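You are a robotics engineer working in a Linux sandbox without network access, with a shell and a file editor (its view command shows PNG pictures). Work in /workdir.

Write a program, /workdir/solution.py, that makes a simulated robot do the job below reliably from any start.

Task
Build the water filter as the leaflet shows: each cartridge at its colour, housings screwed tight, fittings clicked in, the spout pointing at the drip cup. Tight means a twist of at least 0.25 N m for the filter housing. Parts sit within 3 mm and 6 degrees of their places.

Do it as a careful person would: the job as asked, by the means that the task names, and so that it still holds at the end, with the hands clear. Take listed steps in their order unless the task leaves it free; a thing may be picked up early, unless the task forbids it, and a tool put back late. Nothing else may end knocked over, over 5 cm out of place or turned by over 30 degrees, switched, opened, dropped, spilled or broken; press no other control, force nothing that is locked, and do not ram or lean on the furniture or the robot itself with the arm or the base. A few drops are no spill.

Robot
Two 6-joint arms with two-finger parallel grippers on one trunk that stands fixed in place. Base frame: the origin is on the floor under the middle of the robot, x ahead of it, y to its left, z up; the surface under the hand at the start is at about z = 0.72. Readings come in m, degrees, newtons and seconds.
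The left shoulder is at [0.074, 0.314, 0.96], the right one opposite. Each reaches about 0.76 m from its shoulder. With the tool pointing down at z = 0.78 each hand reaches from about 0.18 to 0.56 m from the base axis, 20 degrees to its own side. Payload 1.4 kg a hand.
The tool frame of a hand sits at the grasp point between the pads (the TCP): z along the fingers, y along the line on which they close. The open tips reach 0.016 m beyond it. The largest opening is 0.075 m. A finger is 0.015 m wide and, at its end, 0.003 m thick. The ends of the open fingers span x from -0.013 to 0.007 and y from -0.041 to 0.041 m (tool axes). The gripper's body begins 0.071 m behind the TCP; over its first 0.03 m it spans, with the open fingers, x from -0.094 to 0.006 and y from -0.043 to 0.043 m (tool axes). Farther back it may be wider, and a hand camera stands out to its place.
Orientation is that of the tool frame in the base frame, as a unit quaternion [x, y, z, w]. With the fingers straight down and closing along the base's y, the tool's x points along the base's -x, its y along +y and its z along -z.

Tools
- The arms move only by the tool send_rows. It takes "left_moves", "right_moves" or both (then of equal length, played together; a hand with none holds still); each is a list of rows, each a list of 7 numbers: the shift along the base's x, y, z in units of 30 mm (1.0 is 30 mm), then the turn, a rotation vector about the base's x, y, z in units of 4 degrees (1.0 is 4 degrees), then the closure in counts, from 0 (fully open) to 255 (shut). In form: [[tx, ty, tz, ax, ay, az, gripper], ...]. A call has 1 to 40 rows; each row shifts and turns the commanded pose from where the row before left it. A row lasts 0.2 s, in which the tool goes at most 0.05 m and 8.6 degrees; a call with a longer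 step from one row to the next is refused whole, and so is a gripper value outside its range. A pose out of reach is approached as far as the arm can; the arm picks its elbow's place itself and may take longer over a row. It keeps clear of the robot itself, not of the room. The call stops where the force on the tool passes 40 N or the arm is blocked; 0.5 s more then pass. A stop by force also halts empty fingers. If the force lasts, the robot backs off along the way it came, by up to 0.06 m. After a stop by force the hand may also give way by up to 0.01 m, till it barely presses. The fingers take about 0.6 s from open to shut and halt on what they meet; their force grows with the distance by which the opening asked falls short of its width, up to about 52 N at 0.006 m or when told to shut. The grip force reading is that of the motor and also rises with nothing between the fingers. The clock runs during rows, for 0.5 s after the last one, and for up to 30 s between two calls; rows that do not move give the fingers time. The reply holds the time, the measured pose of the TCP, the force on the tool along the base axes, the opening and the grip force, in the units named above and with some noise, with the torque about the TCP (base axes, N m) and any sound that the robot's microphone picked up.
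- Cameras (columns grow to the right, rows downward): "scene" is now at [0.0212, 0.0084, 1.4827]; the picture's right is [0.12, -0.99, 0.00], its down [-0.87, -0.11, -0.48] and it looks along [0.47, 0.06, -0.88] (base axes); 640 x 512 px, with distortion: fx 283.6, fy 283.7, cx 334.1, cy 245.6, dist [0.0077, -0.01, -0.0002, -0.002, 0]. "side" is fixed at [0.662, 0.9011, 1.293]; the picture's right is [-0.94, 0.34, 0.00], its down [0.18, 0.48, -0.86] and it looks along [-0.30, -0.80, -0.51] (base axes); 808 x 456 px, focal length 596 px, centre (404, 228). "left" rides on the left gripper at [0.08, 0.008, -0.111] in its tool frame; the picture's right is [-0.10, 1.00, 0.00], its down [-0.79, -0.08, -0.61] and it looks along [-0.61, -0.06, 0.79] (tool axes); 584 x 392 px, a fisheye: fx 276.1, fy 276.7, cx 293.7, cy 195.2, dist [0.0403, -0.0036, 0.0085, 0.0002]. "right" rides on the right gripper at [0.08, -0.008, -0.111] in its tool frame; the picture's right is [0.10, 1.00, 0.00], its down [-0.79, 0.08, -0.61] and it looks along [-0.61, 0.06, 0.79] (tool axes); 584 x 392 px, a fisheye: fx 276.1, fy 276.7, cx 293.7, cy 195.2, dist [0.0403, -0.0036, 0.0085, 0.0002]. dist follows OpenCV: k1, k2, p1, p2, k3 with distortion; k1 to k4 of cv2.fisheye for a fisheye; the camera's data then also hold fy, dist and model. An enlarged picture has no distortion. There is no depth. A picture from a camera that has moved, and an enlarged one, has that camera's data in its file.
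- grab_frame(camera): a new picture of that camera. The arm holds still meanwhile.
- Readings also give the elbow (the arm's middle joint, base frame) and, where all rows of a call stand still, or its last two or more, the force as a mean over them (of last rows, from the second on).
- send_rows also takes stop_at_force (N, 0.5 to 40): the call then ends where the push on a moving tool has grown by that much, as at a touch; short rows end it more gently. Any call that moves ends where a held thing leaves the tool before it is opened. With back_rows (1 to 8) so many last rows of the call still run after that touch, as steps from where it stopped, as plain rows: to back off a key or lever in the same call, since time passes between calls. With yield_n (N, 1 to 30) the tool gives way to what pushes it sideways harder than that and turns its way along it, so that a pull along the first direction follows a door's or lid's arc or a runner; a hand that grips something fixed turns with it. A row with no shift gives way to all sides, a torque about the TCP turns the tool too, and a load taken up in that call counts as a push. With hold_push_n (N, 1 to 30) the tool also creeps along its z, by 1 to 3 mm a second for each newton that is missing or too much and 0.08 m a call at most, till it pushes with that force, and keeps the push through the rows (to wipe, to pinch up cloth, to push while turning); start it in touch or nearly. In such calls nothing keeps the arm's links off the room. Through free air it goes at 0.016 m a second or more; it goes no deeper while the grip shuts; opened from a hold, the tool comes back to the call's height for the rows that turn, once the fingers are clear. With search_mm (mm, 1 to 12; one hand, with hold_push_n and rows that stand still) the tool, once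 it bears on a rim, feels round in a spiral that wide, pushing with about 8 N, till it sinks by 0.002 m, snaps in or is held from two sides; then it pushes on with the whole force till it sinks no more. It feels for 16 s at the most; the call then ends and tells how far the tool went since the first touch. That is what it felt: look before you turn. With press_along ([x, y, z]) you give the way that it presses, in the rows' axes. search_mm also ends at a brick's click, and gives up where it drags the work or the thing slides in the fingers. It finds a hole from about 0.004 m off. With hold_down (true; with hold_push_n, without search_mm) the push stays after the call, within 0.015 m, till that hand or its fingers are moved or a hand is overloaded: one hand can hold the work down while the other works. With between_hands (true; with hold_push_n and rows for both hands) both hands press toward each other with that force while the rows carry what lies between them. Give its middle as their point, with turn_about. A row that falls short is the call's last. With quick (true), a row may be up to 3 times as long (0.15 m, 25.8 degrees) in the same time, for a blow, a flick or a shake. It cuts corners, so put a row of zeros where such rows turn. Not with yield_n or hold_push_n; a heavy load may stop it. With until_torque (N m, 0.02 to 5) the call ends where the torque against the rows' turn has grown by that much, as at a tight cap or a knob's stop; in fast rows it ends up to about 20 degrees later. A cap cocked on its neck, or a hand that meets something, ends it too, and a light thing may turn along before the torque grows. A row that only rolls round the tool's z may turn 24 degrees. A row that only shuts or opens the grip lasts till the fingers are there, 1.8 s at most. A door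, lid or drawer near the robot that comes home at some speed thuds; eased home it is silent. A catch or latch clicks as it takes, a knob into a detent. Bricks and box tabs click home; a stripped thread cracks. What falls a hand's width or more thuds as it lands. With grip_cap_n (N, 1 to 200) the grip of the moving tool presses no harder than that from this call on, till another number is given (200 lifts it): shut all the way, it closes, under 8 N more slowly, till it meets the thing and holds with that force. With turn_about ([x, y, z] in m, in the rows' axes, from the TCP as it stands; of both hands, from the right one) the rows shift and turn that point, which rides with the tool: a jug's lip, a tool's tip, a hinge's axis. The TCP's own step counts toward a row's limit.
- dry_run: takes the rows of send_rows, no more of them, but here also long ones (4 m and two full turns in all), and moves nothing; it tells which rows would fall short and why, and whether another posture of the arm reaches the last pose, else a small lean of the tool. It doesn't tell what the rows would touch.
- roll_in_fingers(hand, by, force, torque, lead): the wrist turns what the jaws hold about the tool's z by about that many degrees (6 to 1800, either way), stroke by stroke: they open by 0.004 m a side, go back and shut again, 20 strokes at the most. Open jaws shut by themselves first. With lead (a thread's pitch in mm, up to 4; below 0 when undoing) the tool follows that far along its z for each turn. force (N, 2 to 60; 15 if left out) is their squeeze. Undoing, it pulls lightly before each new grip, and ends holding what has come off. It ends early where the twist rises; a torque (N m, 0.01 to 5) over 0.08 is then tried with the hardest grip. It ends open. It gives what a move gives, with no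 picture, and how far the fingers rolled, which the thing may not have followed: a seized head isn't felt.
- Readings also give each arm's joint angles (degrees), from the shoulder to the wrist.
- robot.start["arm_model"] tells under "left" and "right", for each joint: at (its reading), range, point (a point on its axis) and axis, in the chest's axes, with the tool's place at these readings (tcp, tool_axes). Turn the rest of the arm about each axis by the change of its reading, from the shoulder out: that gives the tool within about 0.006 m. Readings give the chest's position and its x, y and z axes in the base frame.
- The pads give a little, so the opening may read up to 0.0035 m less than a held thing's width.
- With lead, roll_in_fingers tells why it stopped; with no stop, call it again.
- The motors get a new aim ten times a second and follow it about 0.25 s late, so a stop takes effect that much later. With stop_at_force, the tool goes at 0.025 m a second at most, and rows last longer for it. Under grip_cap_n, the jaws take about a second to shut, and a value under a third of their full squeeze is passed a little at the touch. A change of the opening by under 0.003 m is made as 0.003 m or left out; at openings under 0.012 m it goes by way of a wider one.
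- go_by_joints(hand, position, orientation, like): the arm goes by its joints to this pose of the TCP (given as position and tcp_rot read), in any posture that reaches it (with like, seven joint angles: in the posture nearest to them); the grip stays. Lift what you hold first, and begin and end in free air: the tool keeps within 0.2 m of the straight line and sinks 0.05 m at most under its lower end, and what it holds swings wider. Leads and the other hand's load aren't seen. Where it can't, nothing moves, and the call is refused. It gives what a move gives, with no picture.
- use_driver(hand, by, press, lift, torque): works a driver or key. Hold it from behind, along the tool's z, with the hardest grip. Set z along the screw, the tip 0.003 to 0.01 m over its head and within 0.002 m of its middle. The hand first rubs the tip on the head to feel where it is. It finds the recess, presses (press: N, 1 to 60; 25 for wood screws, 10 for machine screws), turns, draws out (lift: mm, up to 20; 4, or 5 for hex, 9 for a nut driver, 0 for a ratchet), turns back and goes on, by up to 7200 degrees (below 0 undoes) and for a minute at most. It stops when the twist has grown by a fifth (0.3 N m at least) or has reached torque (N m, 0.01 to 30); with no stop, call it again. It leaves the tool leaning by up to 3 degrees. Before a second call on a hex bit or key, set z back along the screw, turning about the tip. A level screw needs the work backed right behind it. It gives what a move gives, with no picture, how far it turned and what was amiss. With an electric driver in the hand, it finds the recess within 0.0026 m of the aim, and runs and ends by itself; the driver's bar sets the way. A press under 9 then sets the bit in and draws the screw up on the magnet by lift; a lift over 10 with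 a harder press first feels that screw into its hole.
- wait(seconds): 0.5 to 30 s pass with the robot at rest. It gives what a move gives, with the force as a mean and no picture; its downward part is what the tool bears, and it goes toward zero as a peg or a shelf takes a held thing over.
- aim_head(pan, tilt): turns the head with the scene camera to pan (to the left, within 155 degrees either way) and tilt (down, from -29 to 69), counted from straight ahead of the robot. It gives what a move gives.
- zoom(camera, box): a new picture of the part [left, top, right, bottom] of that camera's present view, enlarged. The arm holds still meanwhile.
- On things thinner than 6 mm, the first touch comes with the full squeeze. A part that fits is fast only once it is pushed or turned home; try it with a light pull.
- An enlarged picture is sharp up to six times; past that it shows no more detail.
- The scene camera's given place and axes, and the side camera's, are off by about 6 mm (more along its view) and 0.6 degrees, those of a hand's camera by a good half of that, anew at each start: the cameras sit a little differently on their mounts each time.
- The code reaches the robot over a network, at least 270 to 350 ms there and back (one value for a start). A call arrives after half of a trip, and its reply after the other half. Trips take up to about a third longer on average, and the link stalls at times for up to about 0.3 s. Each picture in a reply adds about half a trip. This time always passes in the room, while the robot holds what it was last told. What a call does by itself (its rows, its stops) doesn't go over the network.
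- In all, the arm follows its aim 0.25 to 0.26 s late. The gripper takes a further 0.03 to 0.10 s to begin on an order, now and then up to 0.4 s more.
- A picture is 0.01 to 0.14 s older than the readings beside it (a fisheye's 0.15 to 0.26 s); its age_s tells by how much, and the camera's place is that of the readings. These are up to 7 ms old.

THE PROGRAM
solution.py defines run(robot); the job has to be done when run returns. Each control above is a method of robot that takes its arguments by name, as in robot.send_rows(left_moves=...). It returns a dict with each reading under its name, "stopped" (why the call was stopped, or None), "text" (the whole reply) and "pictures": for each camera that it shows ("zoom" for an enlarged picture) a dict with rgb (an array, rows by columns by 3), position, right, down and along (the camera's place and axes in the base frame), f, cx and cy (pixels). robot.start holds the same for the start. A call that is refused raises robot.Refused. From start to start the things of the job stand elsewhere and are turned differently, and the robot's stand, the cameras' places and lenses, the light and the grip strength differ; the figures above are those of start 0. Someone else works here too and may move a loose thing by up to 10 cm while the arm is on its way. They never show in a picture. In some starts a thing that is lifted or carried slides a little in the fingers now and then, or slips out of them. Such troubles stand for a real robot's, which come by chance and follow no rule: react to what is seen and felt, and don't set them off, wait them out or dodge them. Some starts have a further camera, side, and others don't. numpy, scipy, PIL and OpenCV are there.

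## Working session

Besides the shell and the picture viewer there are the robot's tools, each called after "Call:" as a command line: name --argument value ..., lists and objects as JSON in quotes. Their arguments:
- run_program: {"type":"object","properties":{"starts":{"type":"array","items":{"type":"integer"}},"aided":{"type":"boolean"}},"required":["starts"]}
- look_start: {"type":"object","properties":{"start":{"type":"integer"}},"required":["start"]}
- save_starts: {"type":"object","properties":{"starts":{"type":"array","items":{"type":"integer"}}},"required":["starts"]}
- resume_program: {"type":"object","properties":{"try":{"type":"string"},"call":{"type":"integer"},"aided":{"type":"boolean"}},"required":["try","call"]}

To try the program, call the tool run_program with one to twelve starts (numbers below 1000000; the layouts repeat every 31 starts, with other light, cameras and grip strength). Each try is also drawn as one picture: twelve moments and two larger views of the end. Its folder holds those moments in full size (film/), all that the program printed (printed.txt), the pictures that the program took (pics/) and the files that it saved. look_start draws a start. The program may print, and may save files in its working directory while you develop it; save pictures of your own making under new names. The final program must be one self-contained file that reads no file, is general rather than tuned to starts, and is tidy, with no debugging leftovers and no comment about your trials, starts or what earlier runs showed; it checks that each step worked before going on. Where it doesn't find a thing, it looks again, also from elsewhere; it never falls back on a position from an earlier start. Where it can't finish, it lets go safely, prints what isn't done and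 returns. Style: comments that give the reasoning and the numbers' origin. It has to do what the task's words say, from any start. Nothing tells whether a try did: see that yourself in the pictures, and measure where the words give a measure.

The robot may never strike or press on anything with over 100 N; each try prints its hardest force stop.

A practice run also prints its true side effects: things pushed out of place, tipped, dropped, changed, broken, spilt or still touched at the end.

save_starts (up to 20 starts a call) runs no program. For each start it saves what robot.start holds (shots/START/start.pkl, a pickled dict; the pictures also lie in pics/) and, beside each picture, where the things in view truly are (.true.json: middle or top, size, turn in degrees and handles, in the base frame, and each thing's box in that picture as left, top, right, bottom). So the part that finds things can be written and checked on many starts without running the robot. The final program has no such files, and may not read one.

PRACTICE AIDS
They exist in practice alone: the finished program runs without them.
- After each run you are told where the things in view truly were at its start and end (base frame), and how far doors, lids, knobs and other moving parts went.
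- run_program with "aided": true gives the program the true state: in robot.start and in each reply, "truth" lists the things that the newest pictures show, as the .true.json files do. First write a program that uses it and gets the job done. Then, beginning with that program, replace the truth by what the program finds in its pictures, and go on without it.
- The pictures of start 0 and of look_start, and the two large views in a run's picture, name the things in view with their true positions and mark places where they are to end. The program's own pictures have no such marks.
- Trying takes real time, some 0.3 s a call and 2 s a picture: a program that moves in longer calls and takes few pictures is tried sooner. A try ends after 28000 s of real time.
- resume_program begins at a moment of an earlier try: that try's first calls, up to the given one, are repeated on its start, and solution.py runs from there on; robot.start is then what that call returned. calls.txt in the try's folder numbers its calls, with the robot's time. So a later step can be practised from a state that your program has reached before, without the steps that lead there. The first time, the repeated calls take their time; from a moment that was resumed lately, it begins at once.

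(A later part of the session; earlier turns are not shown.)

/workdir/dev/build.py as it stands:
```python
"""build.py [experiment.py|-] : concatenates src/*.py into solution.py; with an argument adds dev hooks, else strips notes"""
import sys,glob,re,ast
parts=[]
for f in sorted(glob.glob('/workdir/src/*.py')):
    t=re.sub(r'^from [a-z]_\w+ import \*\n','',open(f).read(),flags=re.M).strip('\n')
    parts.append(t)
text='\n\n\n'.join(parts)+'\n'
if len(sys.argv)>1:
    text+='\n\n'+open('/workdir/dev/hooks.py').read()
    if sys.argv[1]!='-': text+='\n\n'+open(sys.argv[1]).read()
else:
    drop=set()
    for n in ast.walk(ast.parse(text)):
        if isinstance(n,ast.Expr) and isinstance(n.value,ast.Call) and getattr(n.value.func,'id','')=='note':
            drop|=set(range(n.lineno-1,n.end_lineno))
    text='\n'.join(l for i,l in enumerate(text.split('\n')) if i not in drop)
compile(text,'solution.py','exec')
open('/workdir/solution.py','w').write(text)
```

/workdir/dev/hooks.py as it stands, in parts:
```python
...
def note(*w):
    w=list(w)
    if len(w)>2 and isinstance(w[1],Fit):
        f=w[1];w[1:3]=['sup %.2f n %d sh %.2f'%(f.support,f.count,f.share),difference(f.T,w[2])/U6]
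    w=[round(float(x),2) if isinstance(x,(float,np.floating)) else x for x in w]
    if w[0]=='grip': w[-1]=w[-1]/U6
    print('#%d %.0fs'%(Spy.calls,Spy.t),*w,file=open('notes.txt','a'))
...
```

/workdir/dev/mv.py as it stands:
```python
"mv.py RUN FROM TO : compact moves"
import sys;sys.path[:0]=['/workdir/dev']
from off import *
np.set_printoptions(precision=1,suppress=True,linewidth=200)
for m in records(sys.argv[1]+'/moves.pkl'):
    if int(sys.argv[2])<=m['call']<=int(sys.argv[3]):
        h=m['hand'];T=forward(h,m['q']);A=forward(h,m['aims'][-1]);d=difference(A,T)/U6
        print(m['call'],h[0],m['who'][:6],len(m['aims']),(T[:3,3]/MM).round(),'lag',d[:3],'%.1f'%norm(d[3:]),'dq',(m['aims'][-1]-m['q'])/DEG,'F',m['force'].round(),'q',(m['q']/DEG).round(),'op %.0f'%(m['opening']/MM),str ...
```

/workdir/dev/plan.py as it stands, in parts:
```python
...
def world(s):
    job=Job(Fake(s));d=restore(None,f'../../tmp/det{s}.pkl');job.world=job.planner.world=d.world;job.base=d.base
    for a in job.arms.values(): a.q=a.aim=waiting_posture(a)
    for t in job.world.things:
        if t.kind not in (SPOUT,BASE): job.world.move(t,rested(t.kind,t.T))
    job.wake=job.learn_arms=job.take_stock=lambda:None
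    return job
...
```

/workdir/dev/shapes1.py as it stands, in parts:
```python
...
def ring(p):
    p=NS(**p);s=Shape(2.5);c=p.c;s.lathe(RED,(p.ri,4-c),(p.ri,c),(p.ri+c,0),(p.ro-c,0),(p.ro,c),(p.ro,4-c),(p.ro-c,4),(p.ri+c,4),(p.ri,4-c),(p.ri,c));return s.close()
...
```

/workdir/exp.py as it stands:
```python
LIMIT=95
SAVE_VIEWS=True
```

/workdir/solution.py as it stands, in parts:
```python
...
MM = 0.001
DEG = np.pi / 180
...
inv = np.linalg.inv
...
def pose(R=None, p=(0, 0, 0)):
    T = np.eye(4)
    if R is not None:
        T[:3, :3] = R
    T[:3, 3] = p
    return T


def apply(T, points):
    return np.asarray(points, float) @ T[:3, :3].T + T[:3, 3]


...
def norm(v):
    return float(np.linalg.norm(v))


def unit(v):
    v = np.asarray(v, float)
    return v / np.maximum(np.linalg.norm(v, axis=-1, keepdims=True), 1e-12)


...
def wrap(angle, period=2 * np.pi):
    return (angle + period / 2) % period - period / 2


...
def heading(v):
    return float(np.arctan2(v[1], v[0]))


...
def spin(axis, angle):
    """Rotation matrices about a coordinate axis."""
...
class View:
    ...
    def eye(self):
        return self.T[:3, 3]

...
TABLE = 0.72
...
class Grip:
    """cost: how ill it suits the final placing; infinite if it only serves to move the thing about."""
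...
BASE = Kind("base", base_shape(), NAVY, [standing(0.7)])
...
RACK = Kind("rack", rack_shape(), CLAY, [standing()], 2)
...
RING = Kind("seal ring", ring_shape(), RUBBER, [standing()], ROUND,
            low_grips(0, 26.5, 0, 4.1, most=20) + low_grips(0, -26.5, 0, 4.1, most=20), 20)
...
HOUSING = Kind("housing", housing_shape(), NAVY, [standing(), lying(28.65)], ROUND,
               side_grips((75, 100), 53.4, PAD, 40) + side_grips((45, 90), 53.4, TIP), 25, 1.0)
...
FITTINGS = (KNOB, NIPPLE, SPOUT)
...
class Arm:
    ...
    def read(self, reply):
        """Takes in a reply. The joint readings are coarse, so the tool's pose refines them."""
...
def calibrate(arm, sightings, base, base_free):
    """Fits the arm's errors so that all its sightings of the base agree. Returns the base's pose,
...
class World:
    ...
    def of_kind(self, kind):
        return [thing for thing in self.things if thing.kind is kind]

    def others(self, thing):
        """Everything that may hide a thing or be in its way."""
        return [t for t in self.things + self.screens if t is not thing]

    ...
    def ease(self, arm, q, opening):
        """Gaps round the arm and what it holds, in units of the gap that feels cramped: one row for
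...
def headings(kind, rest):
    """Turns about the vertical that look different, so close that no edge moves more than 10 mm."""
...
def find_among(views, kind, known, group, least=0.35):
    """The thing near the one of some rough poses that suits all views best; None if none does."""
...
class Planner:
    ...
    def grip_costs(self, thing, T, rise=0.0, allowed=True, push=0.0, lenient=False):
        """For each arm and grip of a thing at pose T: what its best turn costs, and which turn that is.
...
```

```bash
cd /workdir && cat src/k_job.py
```

```text
from j_survey import *

# ----------------------------------------------------------------------------------------------
# The job
# ----------------------------------------------------------------------------------------------
ATTEMPTS = 9
SCREW_GRIP = 108 * MM   # so high on a housing that the fingers pass over the neighbours' discs


class Seat:
    """Where a thing is to end on its holder (mm, degrees), and how it gets there.

    gates: the heights above that place at which it has to find its way onto or into something, each
    with the seat whose thing forms that gate, if any. release: the height at which it is let go.
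    proud: how much too high it may then look, which is well under the lowest gate."""

    def __init__(self, kind, place, gates, release, proud, turn=0):
        self.kind, self.gates, self.release, self.proud = kind, gates, release * MM, proud * MM
        self.T = pose(spin(2, turn * DEG), np.multiply(place, MM))
        self.rise = (gates[0][0] + 25 - max(release, 0)) * MM      # from the release to free air
        self.holder = self.thing = None
        self.placed = self.done = False     # a housing or a fitting is placed first, and then made fast

    @property
    def place(self):
        return self.holder.T @ self.T

    @property
    def holds(self):
        """Whether its thing was last seen on it, however well it sat."""
        return bool(self.thing) and norm((self.thing.T - self.place)[:2, 3]) < 5 * MM

    @property
    def release_place(self):
        return shifted(self.place, Z * max(self.release, 0))


def leaflet_steps():
    """The seats, step by step. Within a step the leaflet leaves the order free."""
    rings = [Seat(RING, (x, COLLAR_Y, DECK), [(17.6, None)], 17.7, 4.5) for x in COLLAR_X]
    cartridges = [Seat(kind, (x, COLLAR_Y, DECK), [(24.6, None)], 1, 7) for kind, x in zip(CARTRIDGES, COLLAR_X)]
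    discs = [Seat(DISC, (x, COLLAR_Y, DECK + CAP_TOP), [(10, under)], 0, 5) for under, x in zip(cartridges, COLLAR_X)]
    housings = [Seat(HOUSING, (x, COLLAR_Y, DECK + 4), [(111, under), (13.4, None)], 3, 11.5)
                for under, x in zip(discs, COLLAR_X)]
    cup = Seat(CUP, (FRAME_X, FRAME_Y, SHELF), [(4.4, None)], -1.5, 3)
    grid = Seat(GRID, (FRAME_X, FRAME_Y, SHELF + 4), [(15.6, None)], -2, 5)
    knob, nipple, spout = (Seat(kind, (SOCKETS[name][0], SOCKET_Y, SOCKETS[name][1]), [(length, None)], 0, 3.5, 180)
                           for kind, name, length in ((KNOB, "knob", STEM), (NIPPLE, "nipple", STEM),
                                                      (SPOUT, "spout", SPOUT_STEM)))
    return [rings, cartridges, discs, housings, [cup], [grid], [knob, nipple], [spout]]


class Job(Surveyor):
    def __init__(self, robot):
        super().__init__(robot)
        self.refused = robot.Refused
        self.steps = leaflet_steps()
        self.seats = sum(self.steps, [])

    # ---- putting a thing on its seat

    def fetch(self, seat):
        """Takes the seat's thing, or else the easiest loose one of its kind, in a grip that serves there."""
        rise, used = seat.rise + 5 * MM, [other.thing for other in self.seats]
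        thing = seat.thing or min((thing for thing in self.world.of_kind(seat.kind) if thing not in used),
                                  key=lambda thing: self.planner.effort(thing, seat.release_place, rise))
        for _ in range(6):
            goal, lift = seat.release_place, max(40 * MM, seat.rise if thing.holder else 0)
            wedged = thing.kind is RING and thing.T[2, 2] < np.cos(9 * DEG)     # it is first laid flat
            other = thing if wedged else self.planner.hindrance(thing)
            if other:
                arm, grip, turn = self.planner.easiest(other, *self.planner.taking_costs(other, 40 * MM))
                self.pick(arm, other, grip, turn, 40 * MM)
                self.put_aside(arm)
                continue
            arm, grip, turn, target = self.planner.next_move(thing, lift, goal, rise)
            swivel = thing.kind is SPOUT and target is not goal
            self.pick(arm, thing, grip, turn, 0 if swivel else lift)
            if target is goal:
                return arm
            (self.swivel if swivel else self.put_down)(arm, target)
        raise Trouble("no grip serves for the " + thing.kind.name)

    def swivel(self, arm, T):
        """Turns the spout in its hole, as far as the way is free, till its outlet points as at pose T."""
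        spout, (before, holder), tcp = arm.held, self.source, arm.tcp
        angles = np.linspace(0, wrap(heading(T[:3, 0]) - heading(before[:3, 0])), 32)
        path = np.array([turned(tcp, Z * angle, before[:3, 3]) for angle in angles])
        ease = self.world.ease(arm, arm.joints_for(path), arm.opening)[:, :len(RADII)].min(1)
        stopped = arm.shake(path[np.logical_and.accumulate(ease > min(ease[0], 0.5) - 0.2)])
        self.let_go(arm)
        spout.T, spout.holder = pose(spin(2, heading(spout.T[:3, 0])), before[:3, 3]), holder
        done(stopped)

    def put_down(self, arm, T):
        if arm.held.kind is not SPOUT:
            return super().put_down(arm, T)
        block = self.world.of_kind(BLOCK)[0]
        seat = Seat(SPOUT, Z * BLOCK_TOP, [(SPOUT_STEM, None)], 0, 0, heading((inv(block.T) @ T)[:3, 0]) / DEG)
        seat.holder, spout = block, arm.held
        self.set_on(arm, seat)
        if (arm.tcp @ arm.in_hand - seat.place)[2, 3] > 5 * MM:
            raise Trouble("it does not go into its block")
        self.let_go(arm)
        spout.T, spout.holder = seat.place, block

    def take_aim(self, arm, seat, under, **doubts):
        """Looks at the held thing and the holder from one posture, so that the arm's errors drop out.
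        Returns the pose to aim at, which follows the top of the thing underneath, since that may lean."""
        middle = apply(seat.holder.T, seat.T[:3, 3] * [1, 0.3, 0] + Z * 0.03)
        self.see_held(arm, **doubts)
        view = self.frame(arm, arm.held, disc_round(middle, 0.08))
        doubt = self.see_holder(arm, view, seat.holder)
        aim = seat.place
        if under:
            T, play = under.place, 2 * MM if under.kind is DISC else 0.5 * MM
            found = self.locate(view, under.thing, doubt(T[:3, 3]) + spread([play, play, 0.3 * MM], 1.2 * DEG), T)
            note("under", found, T)
            if found.support > 0.4:
                top = Z * under.thing.shape.corners[:, 2].max() - Z * 5 * MM
                under.thing.T, aim = found.T, shifted(aim, (apply(found.T, top) - apply(T, top)) * [1, 1, 0])
            elif found.count > 25 and colour_match(view, under.thing.shape, T) < 0.2:
                under.placed, under.done, under.thing.lost = False, False, True
                raise Trouble("the %s has left its place" % under.kind.name)
        return aim

    def pass_gate(self, arm, seat, turn, gate, under, end):
        """Shakes the held thing down through a gate, and on to the height `end`. Where it lands on the
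        rim, the soft arm slides off sideways by some millimetres; then the aim is moved back by as much,
        and circles."""
        def goal(x, y, height):
            return shifted(aim @ turn, aim[:3, :3] @ [x, y, height]) @ inv(arm.in_hand)

        def place():
            T = inv(aim) @ arm.tcp @ arm.in_hand
            note("at", T[:3, 3] / MM, T[:2, 2] / DEG, arm.force)
            return T[:2, 3], T[2, 3] if T[2, 2] > np.cos(7 * DEG) else gate      # tilted, it hangs on the rim

        blur = 3 * MM * (seat.kind is SPOUT)    # its mirror finish leaves its height in doubt
        low = max(gate - 9 * MM - blur / 2, seat.release)
        passed = max(gate - 3.5 * MM - blur, (gate + low) / 2 - blur)
        for attempt in range(3):
            aim = self.take_aim(arm, seat, under)
            self.settle(arm, goal(0, 0, gate + 10 * MM), arm.in_hand[:3, 3], 1.5 * MM)
            aim = self.take_aim(arm, seat, under)
            path = polyline(16, (0, 0, gate + 7 * MM), (0, 0, low))
            for radius in np.array([0, 1, 1.8, 2.6] + [3.6, 4.6] * (attempt > 0 and not under)) * MM:
                if radius:
                    k = np.arange(1, 25)[:, None]
                    circle = np.hstack([np.cos(0.7 * k), np.sin(0.7 * k), 0 * k]) * np.minimum(1, (24 - k) / 3)
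                    path = path[-1] + np.minimum(1, k / 8) * (radius * circle - [*np.clip(miss, -5 * MM, 5 * MM), 0])
                done(arm.shake([goal(*point) for point in path]))
                miss, height = place()
                if height < passed + MM:
                    self.see_held(arm)      # it may have slid up in the fingers instead
                    miss, height = place()
                if height < passed and (radius or norm(miss) < 2.5 * MM):
                    if radius or end < gate - 9 * MM:
                        done(arm.ease_to(goal(0, 0, end)))
                        miss, height = place()
                    if seat.kind not in FITTINGS or height < gate / 2:      # a rim may be seen too high
                        return
                    break
                if norm(path[-1, :2] - miss) > 11 * MM:
                    break
            if blur:    # it has stood on the rim, which tells how far off it is along the line of sight
                ray = unit(arm.in_hand[:3, 3] - arm.mount[:3, 3])
                slope, error = arm.tcp[2, :3] @ ray, np.clip(gate - 0.5 * MM - height, -5 * MM, 5 * MM)
                arm.in_hand = shifted(arm.in_hand, ray * error * slope / (slope ** 2 + 0.1))
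            self.lift(arm, gate + 12 * MM - height)
        raise Trouble("it does not go in")

    def click(self, arm, seat):
        """Pushes a fitting harder and harder, up to the 30 N that any push fit needs, till it is heard
        to snap. Either way it is left in its socket."""
        for force in (8, 14, 20, 25, 30, 34, 37):
            stopped = arm.exert(force * DOWN, arm.in_hand[:3, 3])
            note("push", force, arm.force, arm.clicked, stopped)
            if arm.clicked or stopped:
                break
        arm.relax()
        seat.placed, seat.done, seat.thing.holder = True, arm.clicked, self.base
        self.let_go(arm)
        if not seat.done:
            raise Trouble("it does not click in")
        if not self.sits(arm, seat, seat.proud):    # it is locked now, and must not be pulled at
            print("The %s has clicked in, but is not seen to sit straight." % seat.kind.name)
        seat.thing.T, seat.thing.lost = seat.place, False

    def push_home(self, seat):
        """Takes a fitting that stands in its socket anew, in a grip that can push harder."""
        thing = seat.thing
        arm, grip, turn = self.planner.easiest(thing, *self.planner.taking_costs(thing, push=35))
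        self.pick(arm, thing, grip, turn, 0)
        self.click(arm, seat)

    def measure(self, arm, view, seat):
        """How a seat's thing lies relative to it; None if it isn't seen there."""
        thing = seat.thing
        self.see_holder(arm, view, self.base)
        found = self.locate(view, thing, spread(np.array([2, 2, 5]) * MM, 3 * DEG), seat.place)
        T = inv(seat.place) @ found.T
        note("seated", thing.kind.name, found.support, found.count, T[:3, 3] / MM, T[:2, 2] / DEG, heading(T[:3, 0]) / DEG)
        if found.support < 0.5:
            return None
        thing.T = found.T
        return T

    def sits(self, arm, seat, proud):
        """Whether a thing is on its seat; a doubtful picture is followed by others from elsewhere."""
        thing = seat.thing
        thing.T = seat.place
        view = self.frame(arm, thing, disc_round(thing.T[:3, 3], 0.09))
        for look in range(3):
            T = self.measure(arm, view, seat)
            askew = T is not None and not thing.kind.round and abs(wrap(heading(T[:3, 0]), np.pi)) > 5.5 * DEG
            if T is not None and norm(T[:2, 3]) < 3.5 * MM and T[2, 3] < proud and T[2, 2] > np.cos(5.5 * DEG) and not askew:
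                thing.T = seat.place @ pose(None, Z * max(T[2, 3], 0) * (thing.kind is HOUSING))
                return True
            if thing.kind is RING and T is not None and T[2, 2] < np.cos(9 * DEG):
                break
            if look < 2:
                arm, view = self.look_from_elsewhere(thing.centre, 0.1, 0.18, 0.3)
        thing.lost = T is None
        return False

    def set_on(self, arm, seat):
        if seat.kind is RING:
            return self.hook_ring(arm, seat)
        turn = self.bring(arm, seat.release_place, seat.rise)
        for k, (gate, under) in enumerate(seat.gates):
            end = (seat.gates[k + 1][0] + 17) * MM if k + 1 < len(seat.gates) else seat.release
            self.pass_gate(arm, seat, turn, gate * MM, under, end)

    def hook_ring(self, arm, seat):
        """The inner finger can't pass the collar's rim, so a ring has to fall the rest of the way. One that
        catches the rim as it falls will wedge: its far half is dipped round the collar and drawn against
        it, and it is let go only when a picture shows that half under the rim."""
        def goal(up, out):
            T = seat.release_place @ turn @ inv(arm.in_hand) @ dip
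            return shifted(T, (Z * up + unit((seat.place[:3, 3] - apply(T, TIP)) * [1, 1, 0]) * out) * MM)

        far = Y * np.sign(arm.in_hand[1, 3])
        dip = turned(np.eye(4), np.cross(arm.in_hand[:3, 2], far) * 8 * DEG, TIP)
        turn = self.bring(arm, seat.release_place, seat.rise, dip)
        half = spin(2, np.array([-70, 0, 70]) * DEG) @ unit(far @ arm.in_hand[:3, :3] * [1, 1, 0]) * 24.4 * MM
        for _ in range(4):
            self.take_aim(arm, seat, None)
            self.settle(arm, goal(13, 1.5), arm.in_hand[:3, 3], 1.3 * MM)
            self.take_aim(arm, seat, None)
            path = polyline(16, (13, 1.5), (8, 1.5), (2.5, 1.5), (0, -1.5), (-1, -1.5))
            done(arm.shake([goal(up, out) for up, out in path]))
            before = inv(seat.place) @ arm.tcp @ arm.in_hand
            self.take_aim(arm, seat, None, fresh=True, bend=5)
            T = inv(seat.place) @ arm.tcp @ arm.in_hand
            note("hook", *[np.array([[*unit(T[:2, :3] @ half[1])], [*unit(T[:2, :3] @ np.cross(Z, half[1]))]]) @ x for x in (before[:2, 3] / MM, T[:2, 3] / MM, T[:2, 2] / DEG)], before[2, 3] / MM, T[2, 3] / MM, apply(T, half)[:, 2] / MM)
            if apply(T, half)[:, 2].max() < 15.5 * MM and norm(T[:2, 3]) < 2.3 * MM and T[2, 2] > np.cos(12 * DEG):
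                return
            self.lift(arm, 20 * MM)
        raise Trouble("it does not go round the collar")

    def claim_ring(self, seat):
        """A ring that hangs on a collar belongs to that seat, however it got there. Unless it still rests
        on the rim, it counts as placed; in doubt, one try takes it for this and another for that."""
        for ring in self.world.of_kind(RING):
            T = inv(seat.place) @ ring.T
            if norm(T[:2, 3]) < 7 * MM:
                for other in self.seats:
                    other.thing = None if other.thing is ring else other.thing
                high_side = T[2, 3] + 26.5 * MM * norm(T[:2, 2])
                seat.thing, ring.holder = ring, self.base
                seat.placed = high_side < (17.3 + self.planner.whim * self.draw.uniform(-4, 4)) * MM

    def press_ring(self, seat):
        """Frees a ring that is wedged round its collar. A corner of the shut fingertips follows the
        collar's wall (radius 23 mm) down onto the ring's high side, stepping out past the rim."""
        def goal(radius, up):
            R = attitude(ways + turns, leans)
            corner = np.array([5.5, 0, 16]) + np.outer(np.sign(turns), 3.2 * Y)
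            place = spin(2, ways) @ X * radius + Z * up - np.einsum("nij,nj->ni", R, corner)
            return poses(R, seat.place[:3, 3] + place * MM)

        ring, arm = seat.thing, self.active
        if (ring.T - seat.place)[2, 3] > seat.proud or not arm:
            aside, turns, leans = (v.ravel() * DEG for v in np.meshgrid(range(-45, 46, 15), range(-90, 91, 45), [0, 10]))
            ways, ring.T = heading(-ring.T[:3, 2]) + aside, seat.place
            costs = {arm: self.world.stance_costs(arm, goal(25, 9), 0, 35 * MM, True) + 3 * aside ** 2
                     + leans + self.planner.whim * self.draw.random(len(aside)) for arm in self.arms.values()}
            arm = min(costs, key=lambda arm: costs[arm].min())
            k = np.argmin(costs[arm])
            note("press", costs[arm][k], arm.hand, aside[k] / DEG, turns[k] / DEG, leans[k] / DEG)
            self.hover(arm, goal(25, 9)[k], 40 * MM, 0)
            for up in (35, 27):
                self.see_holder(arm, self.frame(arm, ring, disc_round(ring.centre, 0.08)), self.base)
                self.settle(arm, goal(24.3, up)[k], TIP, 1.3 * MM)
            path = polyline(18, (24.3, 27), (24.3, 17), (25.3, 14), (23.5, 8))
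            done(arm.shake([goal(*point)[k] for point in path]))
            note("pressed", (apply(arm.tcp, TIP) - apply(goal(23.5, 8)[k], TIP)) / MM)
            self.rise_clear(arm)
        seat.done = self.sits(arm, seat, seat.proud)
        if not seat.done:
            raise Trouble("it is wedged on its collar")

    def install(self, seat):
        """Puts a thing on its seat. One that did not sit the last time is taken off and put on anew."""
        arm = self.fetch(seat)
        seat.thing = arm.held
        self.set_on(arm, seat)
        if seat.kind in FITTINGS:
            return self.click(arm, seat)
        self.let_go(arm)
        seat.thing.holder = self.base
        if not self.sits(arm, seat, seat.proud):
            raise Trouble("it does not sit as it should")
        seat.placed, seat.done, seat.thing.lost = True, seat.kind is not HOUSING, False

    # ---- screwing

    def screw_grip(self, thing, lean, bearing):
        R = attitude(bearing, lean)
        return poses(R, thing.T[:3, 3] + Z * SCREW_GRIP - R @ PAD)

    def stroke(self, thing):
        """The arm, lean and range of bearings that give the longest free stroke round a housing."""
        strokes = []
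        for arm in self.arms.values():
            bearings = heading(thing.T[:3, 3] - waist(arm.hand)) + np.arange(-110, 111, 5) * DEG
            for lean in np.arange(0, 51, 10) * DEG:
                costs = self.world.stance_costs(arm, self.screw_grip(thing, lean, bearings), 0.068, 45 * MM)
                for first in range(len(bearings)):
                    for last in range(first + 4, len(bearings)):
                        worst = costs[first:last + 1].max()
                        strokes.append((worst + 2 / (bearings[last] - bearings[first]) + (lean > 41 * DEG),
                                        arm, lean, bearings[last], bearings[first]))
        cost, *stroke = min(strokes, key=lambda s: s[0] + self.planner.whim * self.draw.random())
        note("STROKE", cost, stroke[0].hand, np.array(stroke[1:]) / DEG)
        if not np.isfinite(cost):
            raise Trouble("no room to turn it")
        return stroke

    def tighten(self, arm):
        """Whether a housing holds against well over the 0.25 N m asked for. The aim creeps on round its
        axis by 0.6 degrees a row, so that the arm's lag adds no more than 0.2 N m to the stop's torque."""
        arm.grip(0, grip_cap_n=40)
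        tcp = arm.tcp
        joints = np.array([arm.exact_joints_for(turned(tcp, -Z * k * 0.6 * DEG, apply(tcp, PAD))) for k in range(24)])
        stopped = arm.send(arm.aim + joints[1:] - joints[0], until_torque=0.36)
        note("tighten", str(stopped)[:17], wrap(heading(tcp[:3, 1]) - heading(arm.tcp[:3, 1])) / DEG)
        arm.relax()
        return "torque" in str(stopped)

    def screw(self, seat):
        """Turns a housing down in strokes: two turns of a 4 mm thread. The grip of a stroke slips at
        0.5 N m, so that the end of the thread can't be rammed."""
        thing = seat.thing
        arm, lean, start, end = self.stroke(thing)
        self.hover(arm, self.screw_grip(thing, lean, start), 45 * MM, 0.068)
        self.settle(arm, shifted(self.screw_grip(thing, lean, start), Z * 35 * MM), PAD, 2.5 * MM)
        turned_by, tight, stalls = 0.0, False, 0
        while not tight and turned_by < 1300 * DEG and stalls < 4:
            view = self.frame(arm, thing, disc_round(thing.T[:3, 3], 0.08))
            self.see_holder(arm, view, self.base)
            found = self.locate(view, thing, spread(np.array([1, 1, 2]) * MM, DEG))
            note("housing", found, thing.T, (inv(seat.place) @ found.T)[:3, 3] / MM)
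            if found.support > 0.5:
                thing.T = pose(thing.T[:3, :3], found.T[:3, 3])
            done(arm.ease_to(self.screw_grip(thing, lean, start), 5 * MM))
            arm.grip(0, grip_cap_n=25 if turned_by < 850 * DEG else 40)
            bearings = np.linspace(start, end, int((start - end) / (5 * DEG)) + 2)
            path = [shifted(T, -Z * MM * (1 + 4 * (start - b) / (2 * np.pi)))
                    for b, T in zip(bearings, self.screw_grip(thing, lean, bearings))]
            before = heading(arm.tcp[:3, 1])
            stopped = arm.follow([arm.exact_joints_for(T) for T in path[1:]], 0.15, until_torque=0.3)
            note("stroke", wrap(before - heading(arm.tcp[:3, 1])) / DEG, arm.torque[2], str(stopped)[:17])
            if stopped:
                tight, stalls = self.tighten(arm), stalls + 1
            else:
                arm.relax()
            gone = (before - heading(arm.tcp[:3, 1]) + 0.5) % (2 * np.pi) - 0.5
            turned_by += gone
            arm.grip(0.068)
            thing.T = shifted(thing.T, -Z * 4 * MM * gone / (2 * np.pi))
            back = np.linspace(start - gone, start, int(gone / (8 * DEG)) + 3)[1:]
            done(arm.follow([arm.exact_joints_for(T) for T in self.screw_grip(thing, lean, back)], 0.2))
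        self.rise_clear(arm)
        seat.done = self.sits(arm, seat, 3 * MM) and tight
        if not seat.done:
            raise Trouble("it is not screwed down tight")

    # ---- the whole

    def recover(self):
        """Brings the working hand into the clear, empties it, and finds whatever has gone missing."""
        arm = self.active
        if arm and arm.held:
            if arm.opening < SHUT:
                arm.drop()
            else:
                with suppress(Trouble):
                    self.see_held(arm, fresh=True)
        if arm and not arm.held and arm.opening < arm.width + SPARE / 2:
            arm.grip(min(arm.width + SPARE, OPEN))
        if arm:
            self.rise_clear(arm)
        if arm and arm.held:
            self.put_aside(arm)
        for thing in self.world.things:
            if thing.lost:
                self.find_again(thing)

    def persist(self, step, *arguments):
        """Tries a step till it works, each time a little differently."""
        self.world.sore = []
        for attempt in range(ATTEMPTS):
            self.planner.whim = 0.15 * attempt
            try:
                self.recover()
                return step(*arguments)
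            except (Trouble, self.refused) as trouble:
                note("TROUBLE", step.__name__, trouble)
                self.world.sore += [(arm, arm.q) for arm in self.arms.values() if arm is self.active]
                last = trouble
        raise Trouble(str(last))

    def advance(self):
        """Works on the first seat that is not done. If its thing can't be had, the step's others go first."""
        for seat in self.steps[0]:
            if not seat.done:
                self.claim_ring(seat)
        step, seat = next((step, seat) for step in self.steps for seat in step if not seat.done)
        seat.placed &= seat.holds
        make_fast = {RING: self.press_ring, HOUSING: self.screw}.get(seat.kind, self.push_home)
        try:
            (make_fast if seat.placed else self.install)(seat)
        except Trouble:
            step.sort(key=lambda other: other is seat and not seat.thing)
            raise

    def order_seats(self):
        """Far seats first, as seen from where the things lie, so that none is built in."""
        for step in self.steps:
            source = np.mean([thing.centre for seat in step for thing in self.world.of_kind(seat.kind)], 0)
            for seat in step:
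                seat.holder = self.base
            step.sort(key=lambda seat: -norm(seat.place[:3, 3] - source))

    def build(self):
        for step in (self.wake, self.learn_arms, self.take_stock, self.order_seats):
            self.persist(step)
        for _ in range(2 * len(self.seats)):
            if not all(seat.done for seat in self.seats):
                self.persist(self.advance)

    def withdraw(self):
        """Empties the hands and folds the arms. As a last resort, a held thing is lowered till it touches."""
        for thing in self.world.things:
            thing.lost = False
        try:
            self.persist(lambda: self.active and self.park(self.active))
        except Trouble:
            arm = self.active
            if arm and arm.held:
                down = arm.joints_for(np.array([shifted(arm.tcp, -Z * k * 0.01) for k in range(25)]))
                arm.follow(down[joint_room(down) > 0], stop_at_force=12)
                self.let_go(arm)
            raise


def run(robot):
    job = Job(robot)
    for stage in (job.build, job.withdraw):
        try:
            stage()
        except (Trouble, robot.Refused) as trouble:
            print("Stopped:", trouble)
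    undone = [seat.kind.name + " (in place, but not fast)" * seat.placed for seat in job.seats if not seat.done]
    print("Not done: " + ", ".join(undone) if undone else "The water filter is built.")
```

```bash
cd /workdir && sed -n 236,247p src/d_shapes.py; sed -n 1,6p src/f_world.py; sed -n 203,214p src/f_world.py; sed -n 52,57p src/h_plan.py; sed -n 82,90p src/j_survey.py; sed -n 145,152p src/j_survey.py
```

```text
    return [Grip((x, y, z + 5 * np.cos(lean * DEG) + 6 * abs(np.sin(lean * DEG))), width, lean, bearing,
                 cost=cost + (max(lean - most, 0) / 8) ** 2) for lean in range(-20, 61, 10)]


def side_grips(heights, width, anchor, least=np.inf):
    """Grips across a round thing that stands or lies. Under a lean of `least` the camera would not
    see past the thing to where it is to go. Leans near 55 suit both a lying and a standing thing."""
    return [Grip((0, 0, z), width, lean, anchor=anchor,
                 cost=max(0, (least + 20 - lean) / 30) if least <= lean <= 90 else np.inf)
            for z in heights for lean in (-130, -110, -90, -70, -50, -20, 0, 20, 30, 40, 50, 55, 60, 70, 80, 90, 110, 130)]


from e_arm import *
from scipy.sparse.csgraph import dijkstra

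# ----------------------------------------------------------------------------------------------
# What stands where, and ways for an arm that keep clear of it
# ----------------------------------------------------------------------------------------------
        return None

    def way_out(self, arm, q):
        """Postures that lead from a cramped one to a roomy one: each the best of many steps from the last."""
        for _ in range(8):
            steps = q + unit(self.draw.normal(size=(120, 6))) * self.draw.uniform(0.015, 0.05, (120, 1)) / LEVERS
            steps = steps[joint_room(steps) > 2 * DEG]
            if not len(steps):
                return
            cramp = sum(np.exp(-2 * self.ease(arm, (q + share * (steps - q)), arm.opening)).max(1) for share in (0.5, 1))
            q = steps[np.argmin(cramp)]
            yield q
        return costs, turns

    def final_costs(self, thing, goal, rise, allowed=True):
        suits = np.array([grip.cost for grip in thing.kind.grips])
        return self.grip_costs(thing, goal, rise, allowed & np.isfinite(suits), 25 * (thing.kind in FITTINGS))[0] + suits


    def learn_arms(self):
        """Calibrates both arms on the base, which is taken to stand midway between their verdicts."""
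        first, sightings = self.spot_base()
        seen = first.tcp @ first.mount @ sightings[0][2]
        base = calibrate(first, sightings, pose(spin(2, heading(seen[:3, 0])), [*seen[:2, 3], TABLE]) @ BASE.rests[0], True)
        records, verdicts = {arm: sightings if arm is first else [] for arm in self.arms.values()}, []
        for arm in sorted(records, key=lambda arm: arm is not first):
            base = self.sight_base(arm, base, records[arm])
            if furnished and not missing:
                break
        else:
            raise Trouble("not found: " + ", ".join(missing or ["the table's corner and the leaflet"]))
        rack = find_among(views, RACK, world.others(None), [
            pose(R, [*ring.T[:2, 3], TABLE]) for ring in world.of_kind(RING) for R in spin(2, headings(RACK, np.eye(4)))])
        world.things += [rack] if rack else []
```

```bash
cd /workdir && ./e <<'E'
sub('d','''    return [Grip((0, 0, z), width, lean, anchor=anchor,
                 cost=max(0, (least + 20 - lean) / 30) if least <= lean <= 90 else np.inf)
            for z in heights for lean in (-130, -110, -90, -70, -50, -20, 0, 20, 30, 40, 50, 55, 60, 70, 80, 90, 110, 130)]
''','''    leans = (-130, -110, -90, -70, -50, -20, 0, 20, 30, 40, 50, 55, 60, 70, 80, 90, 110, 130)
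    return [Grip((0, 0, z), width, lean, anchor=anchor,
                 cost=max(0, (least + 20 - lean) / 30) if least <= lean <= 90 else np.inf)
            for z in heights for lean in leans]
''')
sub('f','''from scipy.sparse.csgraph import dijkstra
''','')
sub('a','''from scipy.spatial.transform import Rotation
''','''from scipy.sparse.csgraph import dijkstra
from scipy.spatial.transform import Rotation
''')
sub('f','''            cramp = sum(np.exp(-2 * self.ease(arm, (q + share * (steps - q)), arm.opening)).max(1) for share in (0.5, 1))
''','''            cramp = sum(np.exp(-2 * self.ease(arm, part, arm.opening)).max(1) for part in ((q + steps) / 2, steps))
''')
sub('h','''        return self.grip_costs(thing, goal, rise, allowed & np.isfinite(suits), 25 * (thing.kind in FITTINGS))[0] + suits
''','''        push = 25 * (thing.kind in FITTINGS)
        return self.grip_costs(thing, goal, rise, allowed & np.isfinite(suits), push)[0] + suits
''')
sub('j','''        base = calibrate(first, sightings, pose(spin(2, heading(seen[:3, 0])), [*seen[:2, 3], TABLE]) @ BASE.rests[0], True)
''','''        level = pose(spin(2, heading(seen[:3, 0])), [*seen[:2, 3], TABLE]) @ BASE.rests[0]
        base = calibrate(first, sightings, level, True)
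''')
sub('j','''        rack = find_among(views, RACK, world.others(None), [
            pose(R, [*ring.T[:2, 3], TABLE]) for ring in world.of_kind(RING) for R in spin(2, headings(RACK, np.eye(4)))])
''','''        turns = spin(2, headings(RACK, np.eye(4)))
        rack = find_among(views, RACK, world.others(None),
                          [pose(R, [*ring.T[:2, 3], TABLE]) for ring in world.of_kind(RING) for R in turns])
''')
sub('k','''            askew = T is not None and not thing.kind.round and abs(wrap(heading(T[:3, 0]), np.pi)) > 5.5 * DEG
            if T is not None and norm(T[:2, 3]) < 3.5 * MM and T[2, 3] < proud and T[2, 2] > np.cos(5.5 * DEG) and not askew:
                thing.T = seat.place @ pose(None, Z * max(T[2, 3], 0) * (thing.kind is HOUSING))
                return True
            if thing.kind is RING and T is not None and T[2, 2] < np.cos(9 * DEG):
                break
''','''            if T is not None:
                askew = not thing.kind.round and abs(wrap(heading(T[:3, 0]), np.pi)) > 5.5 * DEG
                if norm(T[:2, 3]) < 3.5 * MM and T[2, 3] < proud and T[2, 2] > np.cos(5.5 * DEG) and not askew:
                    thing.T = seat.place @ pose(None, Z * max(T[2, 3], 0) * (thing.kind is HOUSING))
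                    return True
                if thing.kind is RING and T[2, 2] < np.cos(9 * DEG):
                    break
''')
sub('k','''            before = inv(seat.place) @ arm.tcp @ arm.in_hand
''','')
sub('k','''            note("hook", *[np.array([[*unit(T[:2, :3] @ half[1])], [*unit(T[:2, :3] @ np.cross(Z, half[1]))]]) @ x for x in (before[:2, 3] / MM, T[:2, 3] / MM, T[:2, 2] / DEG)], before[2, 3] / MM, T[2, 3] / MM, apply(T, half)[:, 2] / MM)
''','''            note("hook", T[:3, 3] / MM, T[:2, 2] / DEG, apply(T, half)[:, 2] / MM)
''')
sub('k','''            aside, turns, leans = (v.ravel() * DEG for v in np.meshgrid(range(-45, 46, 15), range(-90, 91, 45), [0, 10]))
''','''            choices = np.meshgrid(range(-45, 46, 15), range(-90, 91, 45), [0, 10])
            aside, turns, leans = (angles.ravel() * DEG for angles in choices)
''')
sub('a','''from contextlib import suppress
''','''"""Builds the water filter as its leaflet shows, with two soft arms that know their own pose poorly.

The leaflet's order: a seal ring round each collar, each cartridge into the collar of its colour, a
disc on each cartridge, a housing screwed over each; the drip cup and its grid; knob and nipple
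clicked in; last the spout, pointing at the cup.

The method:
- Every thing has a small model of its edges, which is fitted to the hand cameras' pictures. The
  sizes are the things' own, in millimetres; where they stand is always taken from the pictures.
- The arms are first calibrated on the filter's base. The error that remains drops out because the
  hand, what it holds and where that goes are measured in the same picture.
- One arm works at a time, on ways that keep clear of all that has been seen. A thing that lies the
  wrong way for its seat is put down and taken anew.
- Each step is checked by sight, by sound or by torque. One that fails raises Trouble; the hand is
  then emptied, missing things are looked for, and the step is tried again a little differently.
"""
from contextlib import suppress
''')
E
python3 dev/build.py && awk 'length>120{print FILENAME": "FNR": "length}' solution.py
cat > /tmp/unused.py <<'E'
import ast,collections
src=open('/workdir/solution.py').read()
t=ast.parse(src)
loads=collections.Counter()
for n in ast.walk(t):
    if isinstance(n,ast.Name) and isinstance(n.ctx,ast.Load): loads[n.id]+=1
    if isinstance(n,ast.Attribute) and isinstance(n.ctx,ast.Load): loads[n.attr]+=1
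for n in ast.walk(t):
    if isinstance(n,(ast.FunctionDef,ast.ClassDef)) and not loads[n.name]: print('unused def',n.name,n.lineno)
    if isinstance(n,ast.Attribute) and isinstance(n.ctx,ast.Store) and not loads[n.attr]: print('unused attr',n.attr,n.lineno)
for n in t.body:
    if isinstance(n,ast.Assign):
        for x in ast.walk(n):
            if isinstance(x,ast.Name) and isinstance(x.ctx,ast.Store) and not loads[x.id]: print('unused const',x.id,x.lineno)
for f in ast.walk(t):
    if isinstance(f,ast.FunctionDef):
        st={};ld=set()
        for x in ast.walk(f):
            if isinstance(x,ast.Name):
                if isinstance(x.ctx,ast.Store): st[x.id]=x.lineno
                else: ld.add(x.id)
        for a in f.args.args: st[a.arg]=a.lineno
        for k,l in st.items():
            if k not in ld and k not in('_','self'): print('unused local',f.name,k,l)
import builtins
defined=set(dir(builtins))
for n in ast.walk(t):
    if isinstance(n,ast.Name) and isinstance(n.ctx,ast.Store): defined.add(n.id)
    if isinstance(n,(ast.FunctionDef,ast.ClassDef)): defined.add(n.name)
    if isinstance(n,ast.arg): defined.add(n.arg)
    if isinstance(n,ast.alias): defined.add((n.asname or n.name).split('.')[0])
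    if isinstance(n,ast.ExceptHandler) and n.name: defined.add(n.name)
for n in ast.walk(t):
    if isinstance(n,ast.Name) and n.id not in defined: print('undefined',n.id,n.lineno)
E
python3 /tmp/unused.py; grep -n "note\b" solution.py; awk 'NF==0{b++; if(b>2)print "blank3 "NR; next}{b=0}' solution.py
```

```text
unused def run 2648
unused attr torque 958
```

```bash
cd /workdir && grep -n "torque" src/e_arm.py dev/hooks.py | head; grep -n "\.torque" src/*.py
```

```text
src/e_arm.py:19:DOWN = -np.eye(6)[2]                        # a push of 1 N, as a force and a torque
src/e_arm.py:84:        self.torque = np.array(reply[hand + "_ft_torque"])
src/e_arm.py:91:        return e[OFFSET] + e[SAG] * weight_torques(self.hand, q) + e[PLAY] * side
src/e_arm.py:129:        return np.hstack([J, J * weight_torques(self.hand, q), J * side, about(point, waist(self.hand)),
src/e_arm.py:235:        return DEAD_BAND + DEAD_BAND_PER_NM * np.abs(weight_torques(self.hand, q))
src/e_arm.py:238:        """The lead with which the joints exert a force and a torque at a point (the TCP if none)."""
src/e_arm.py:289:        """Bears on what the hand holds with a force and a torque at a point of the tool frame. The
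dev/hooks.py:16:                note('REPLY',r['stopped'],[r[h+'_ft_torque'] for h in SIDE if h+'_moves' in k],{a:b for a,b in r.items() if not a.startswith(('left_','right_','chest','head','time','text','pictures','stopped','truth'))})
dev/hooks.py:32:    a0,q0=self.aim,self.q;r=_send(self,aims,**k);pickle.dump(dict(call=Spy.calls,hand=self.hand,aim0=a0,q0=q0,aims=np.array(aims),aim=self.aim,q=self.q,force=self.force,torque=self.torque,opening=self.opening,squeeze=self.squeeze,held=self.held and self.held.kind.name,who=sys._getframe(1).f_code.co_name,stop=r),open('moves.pkl','ab'));return r
src/e_arm.py:84:        self.torque = np.array(reply[hand + "_ft_torque"])
src/k_job.py:375:            note("stroke", wrap(before - heading(arm.tcp[:3, 1])) / DEG, arm.torque[2], str(stopped)[:17])
```

```bash
cd /workdir && ./e <<'E'
sub('e','''        self.torque = np.array(reply[hand + "_ft_torque"])
''','')
sub('k',''' / DEG, arm.torque[2], str(stopped)[:17])''',''' / DEG, str(stopped)[:17])''')
E
sed -i 's/torque=self.torque,//' dev/hooks.py; grep -n "torque" dev/mv.py; python3 dev/build.py exp.py && python3 -c "
import solution" && rm -rf /tmp/src_048 && cp -r src /tmp/src_048; df -h /workdir | tail -1; du -sh runs
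```

```text
/dev/vda        252G   17G   65G  21% /
15G	runs
```

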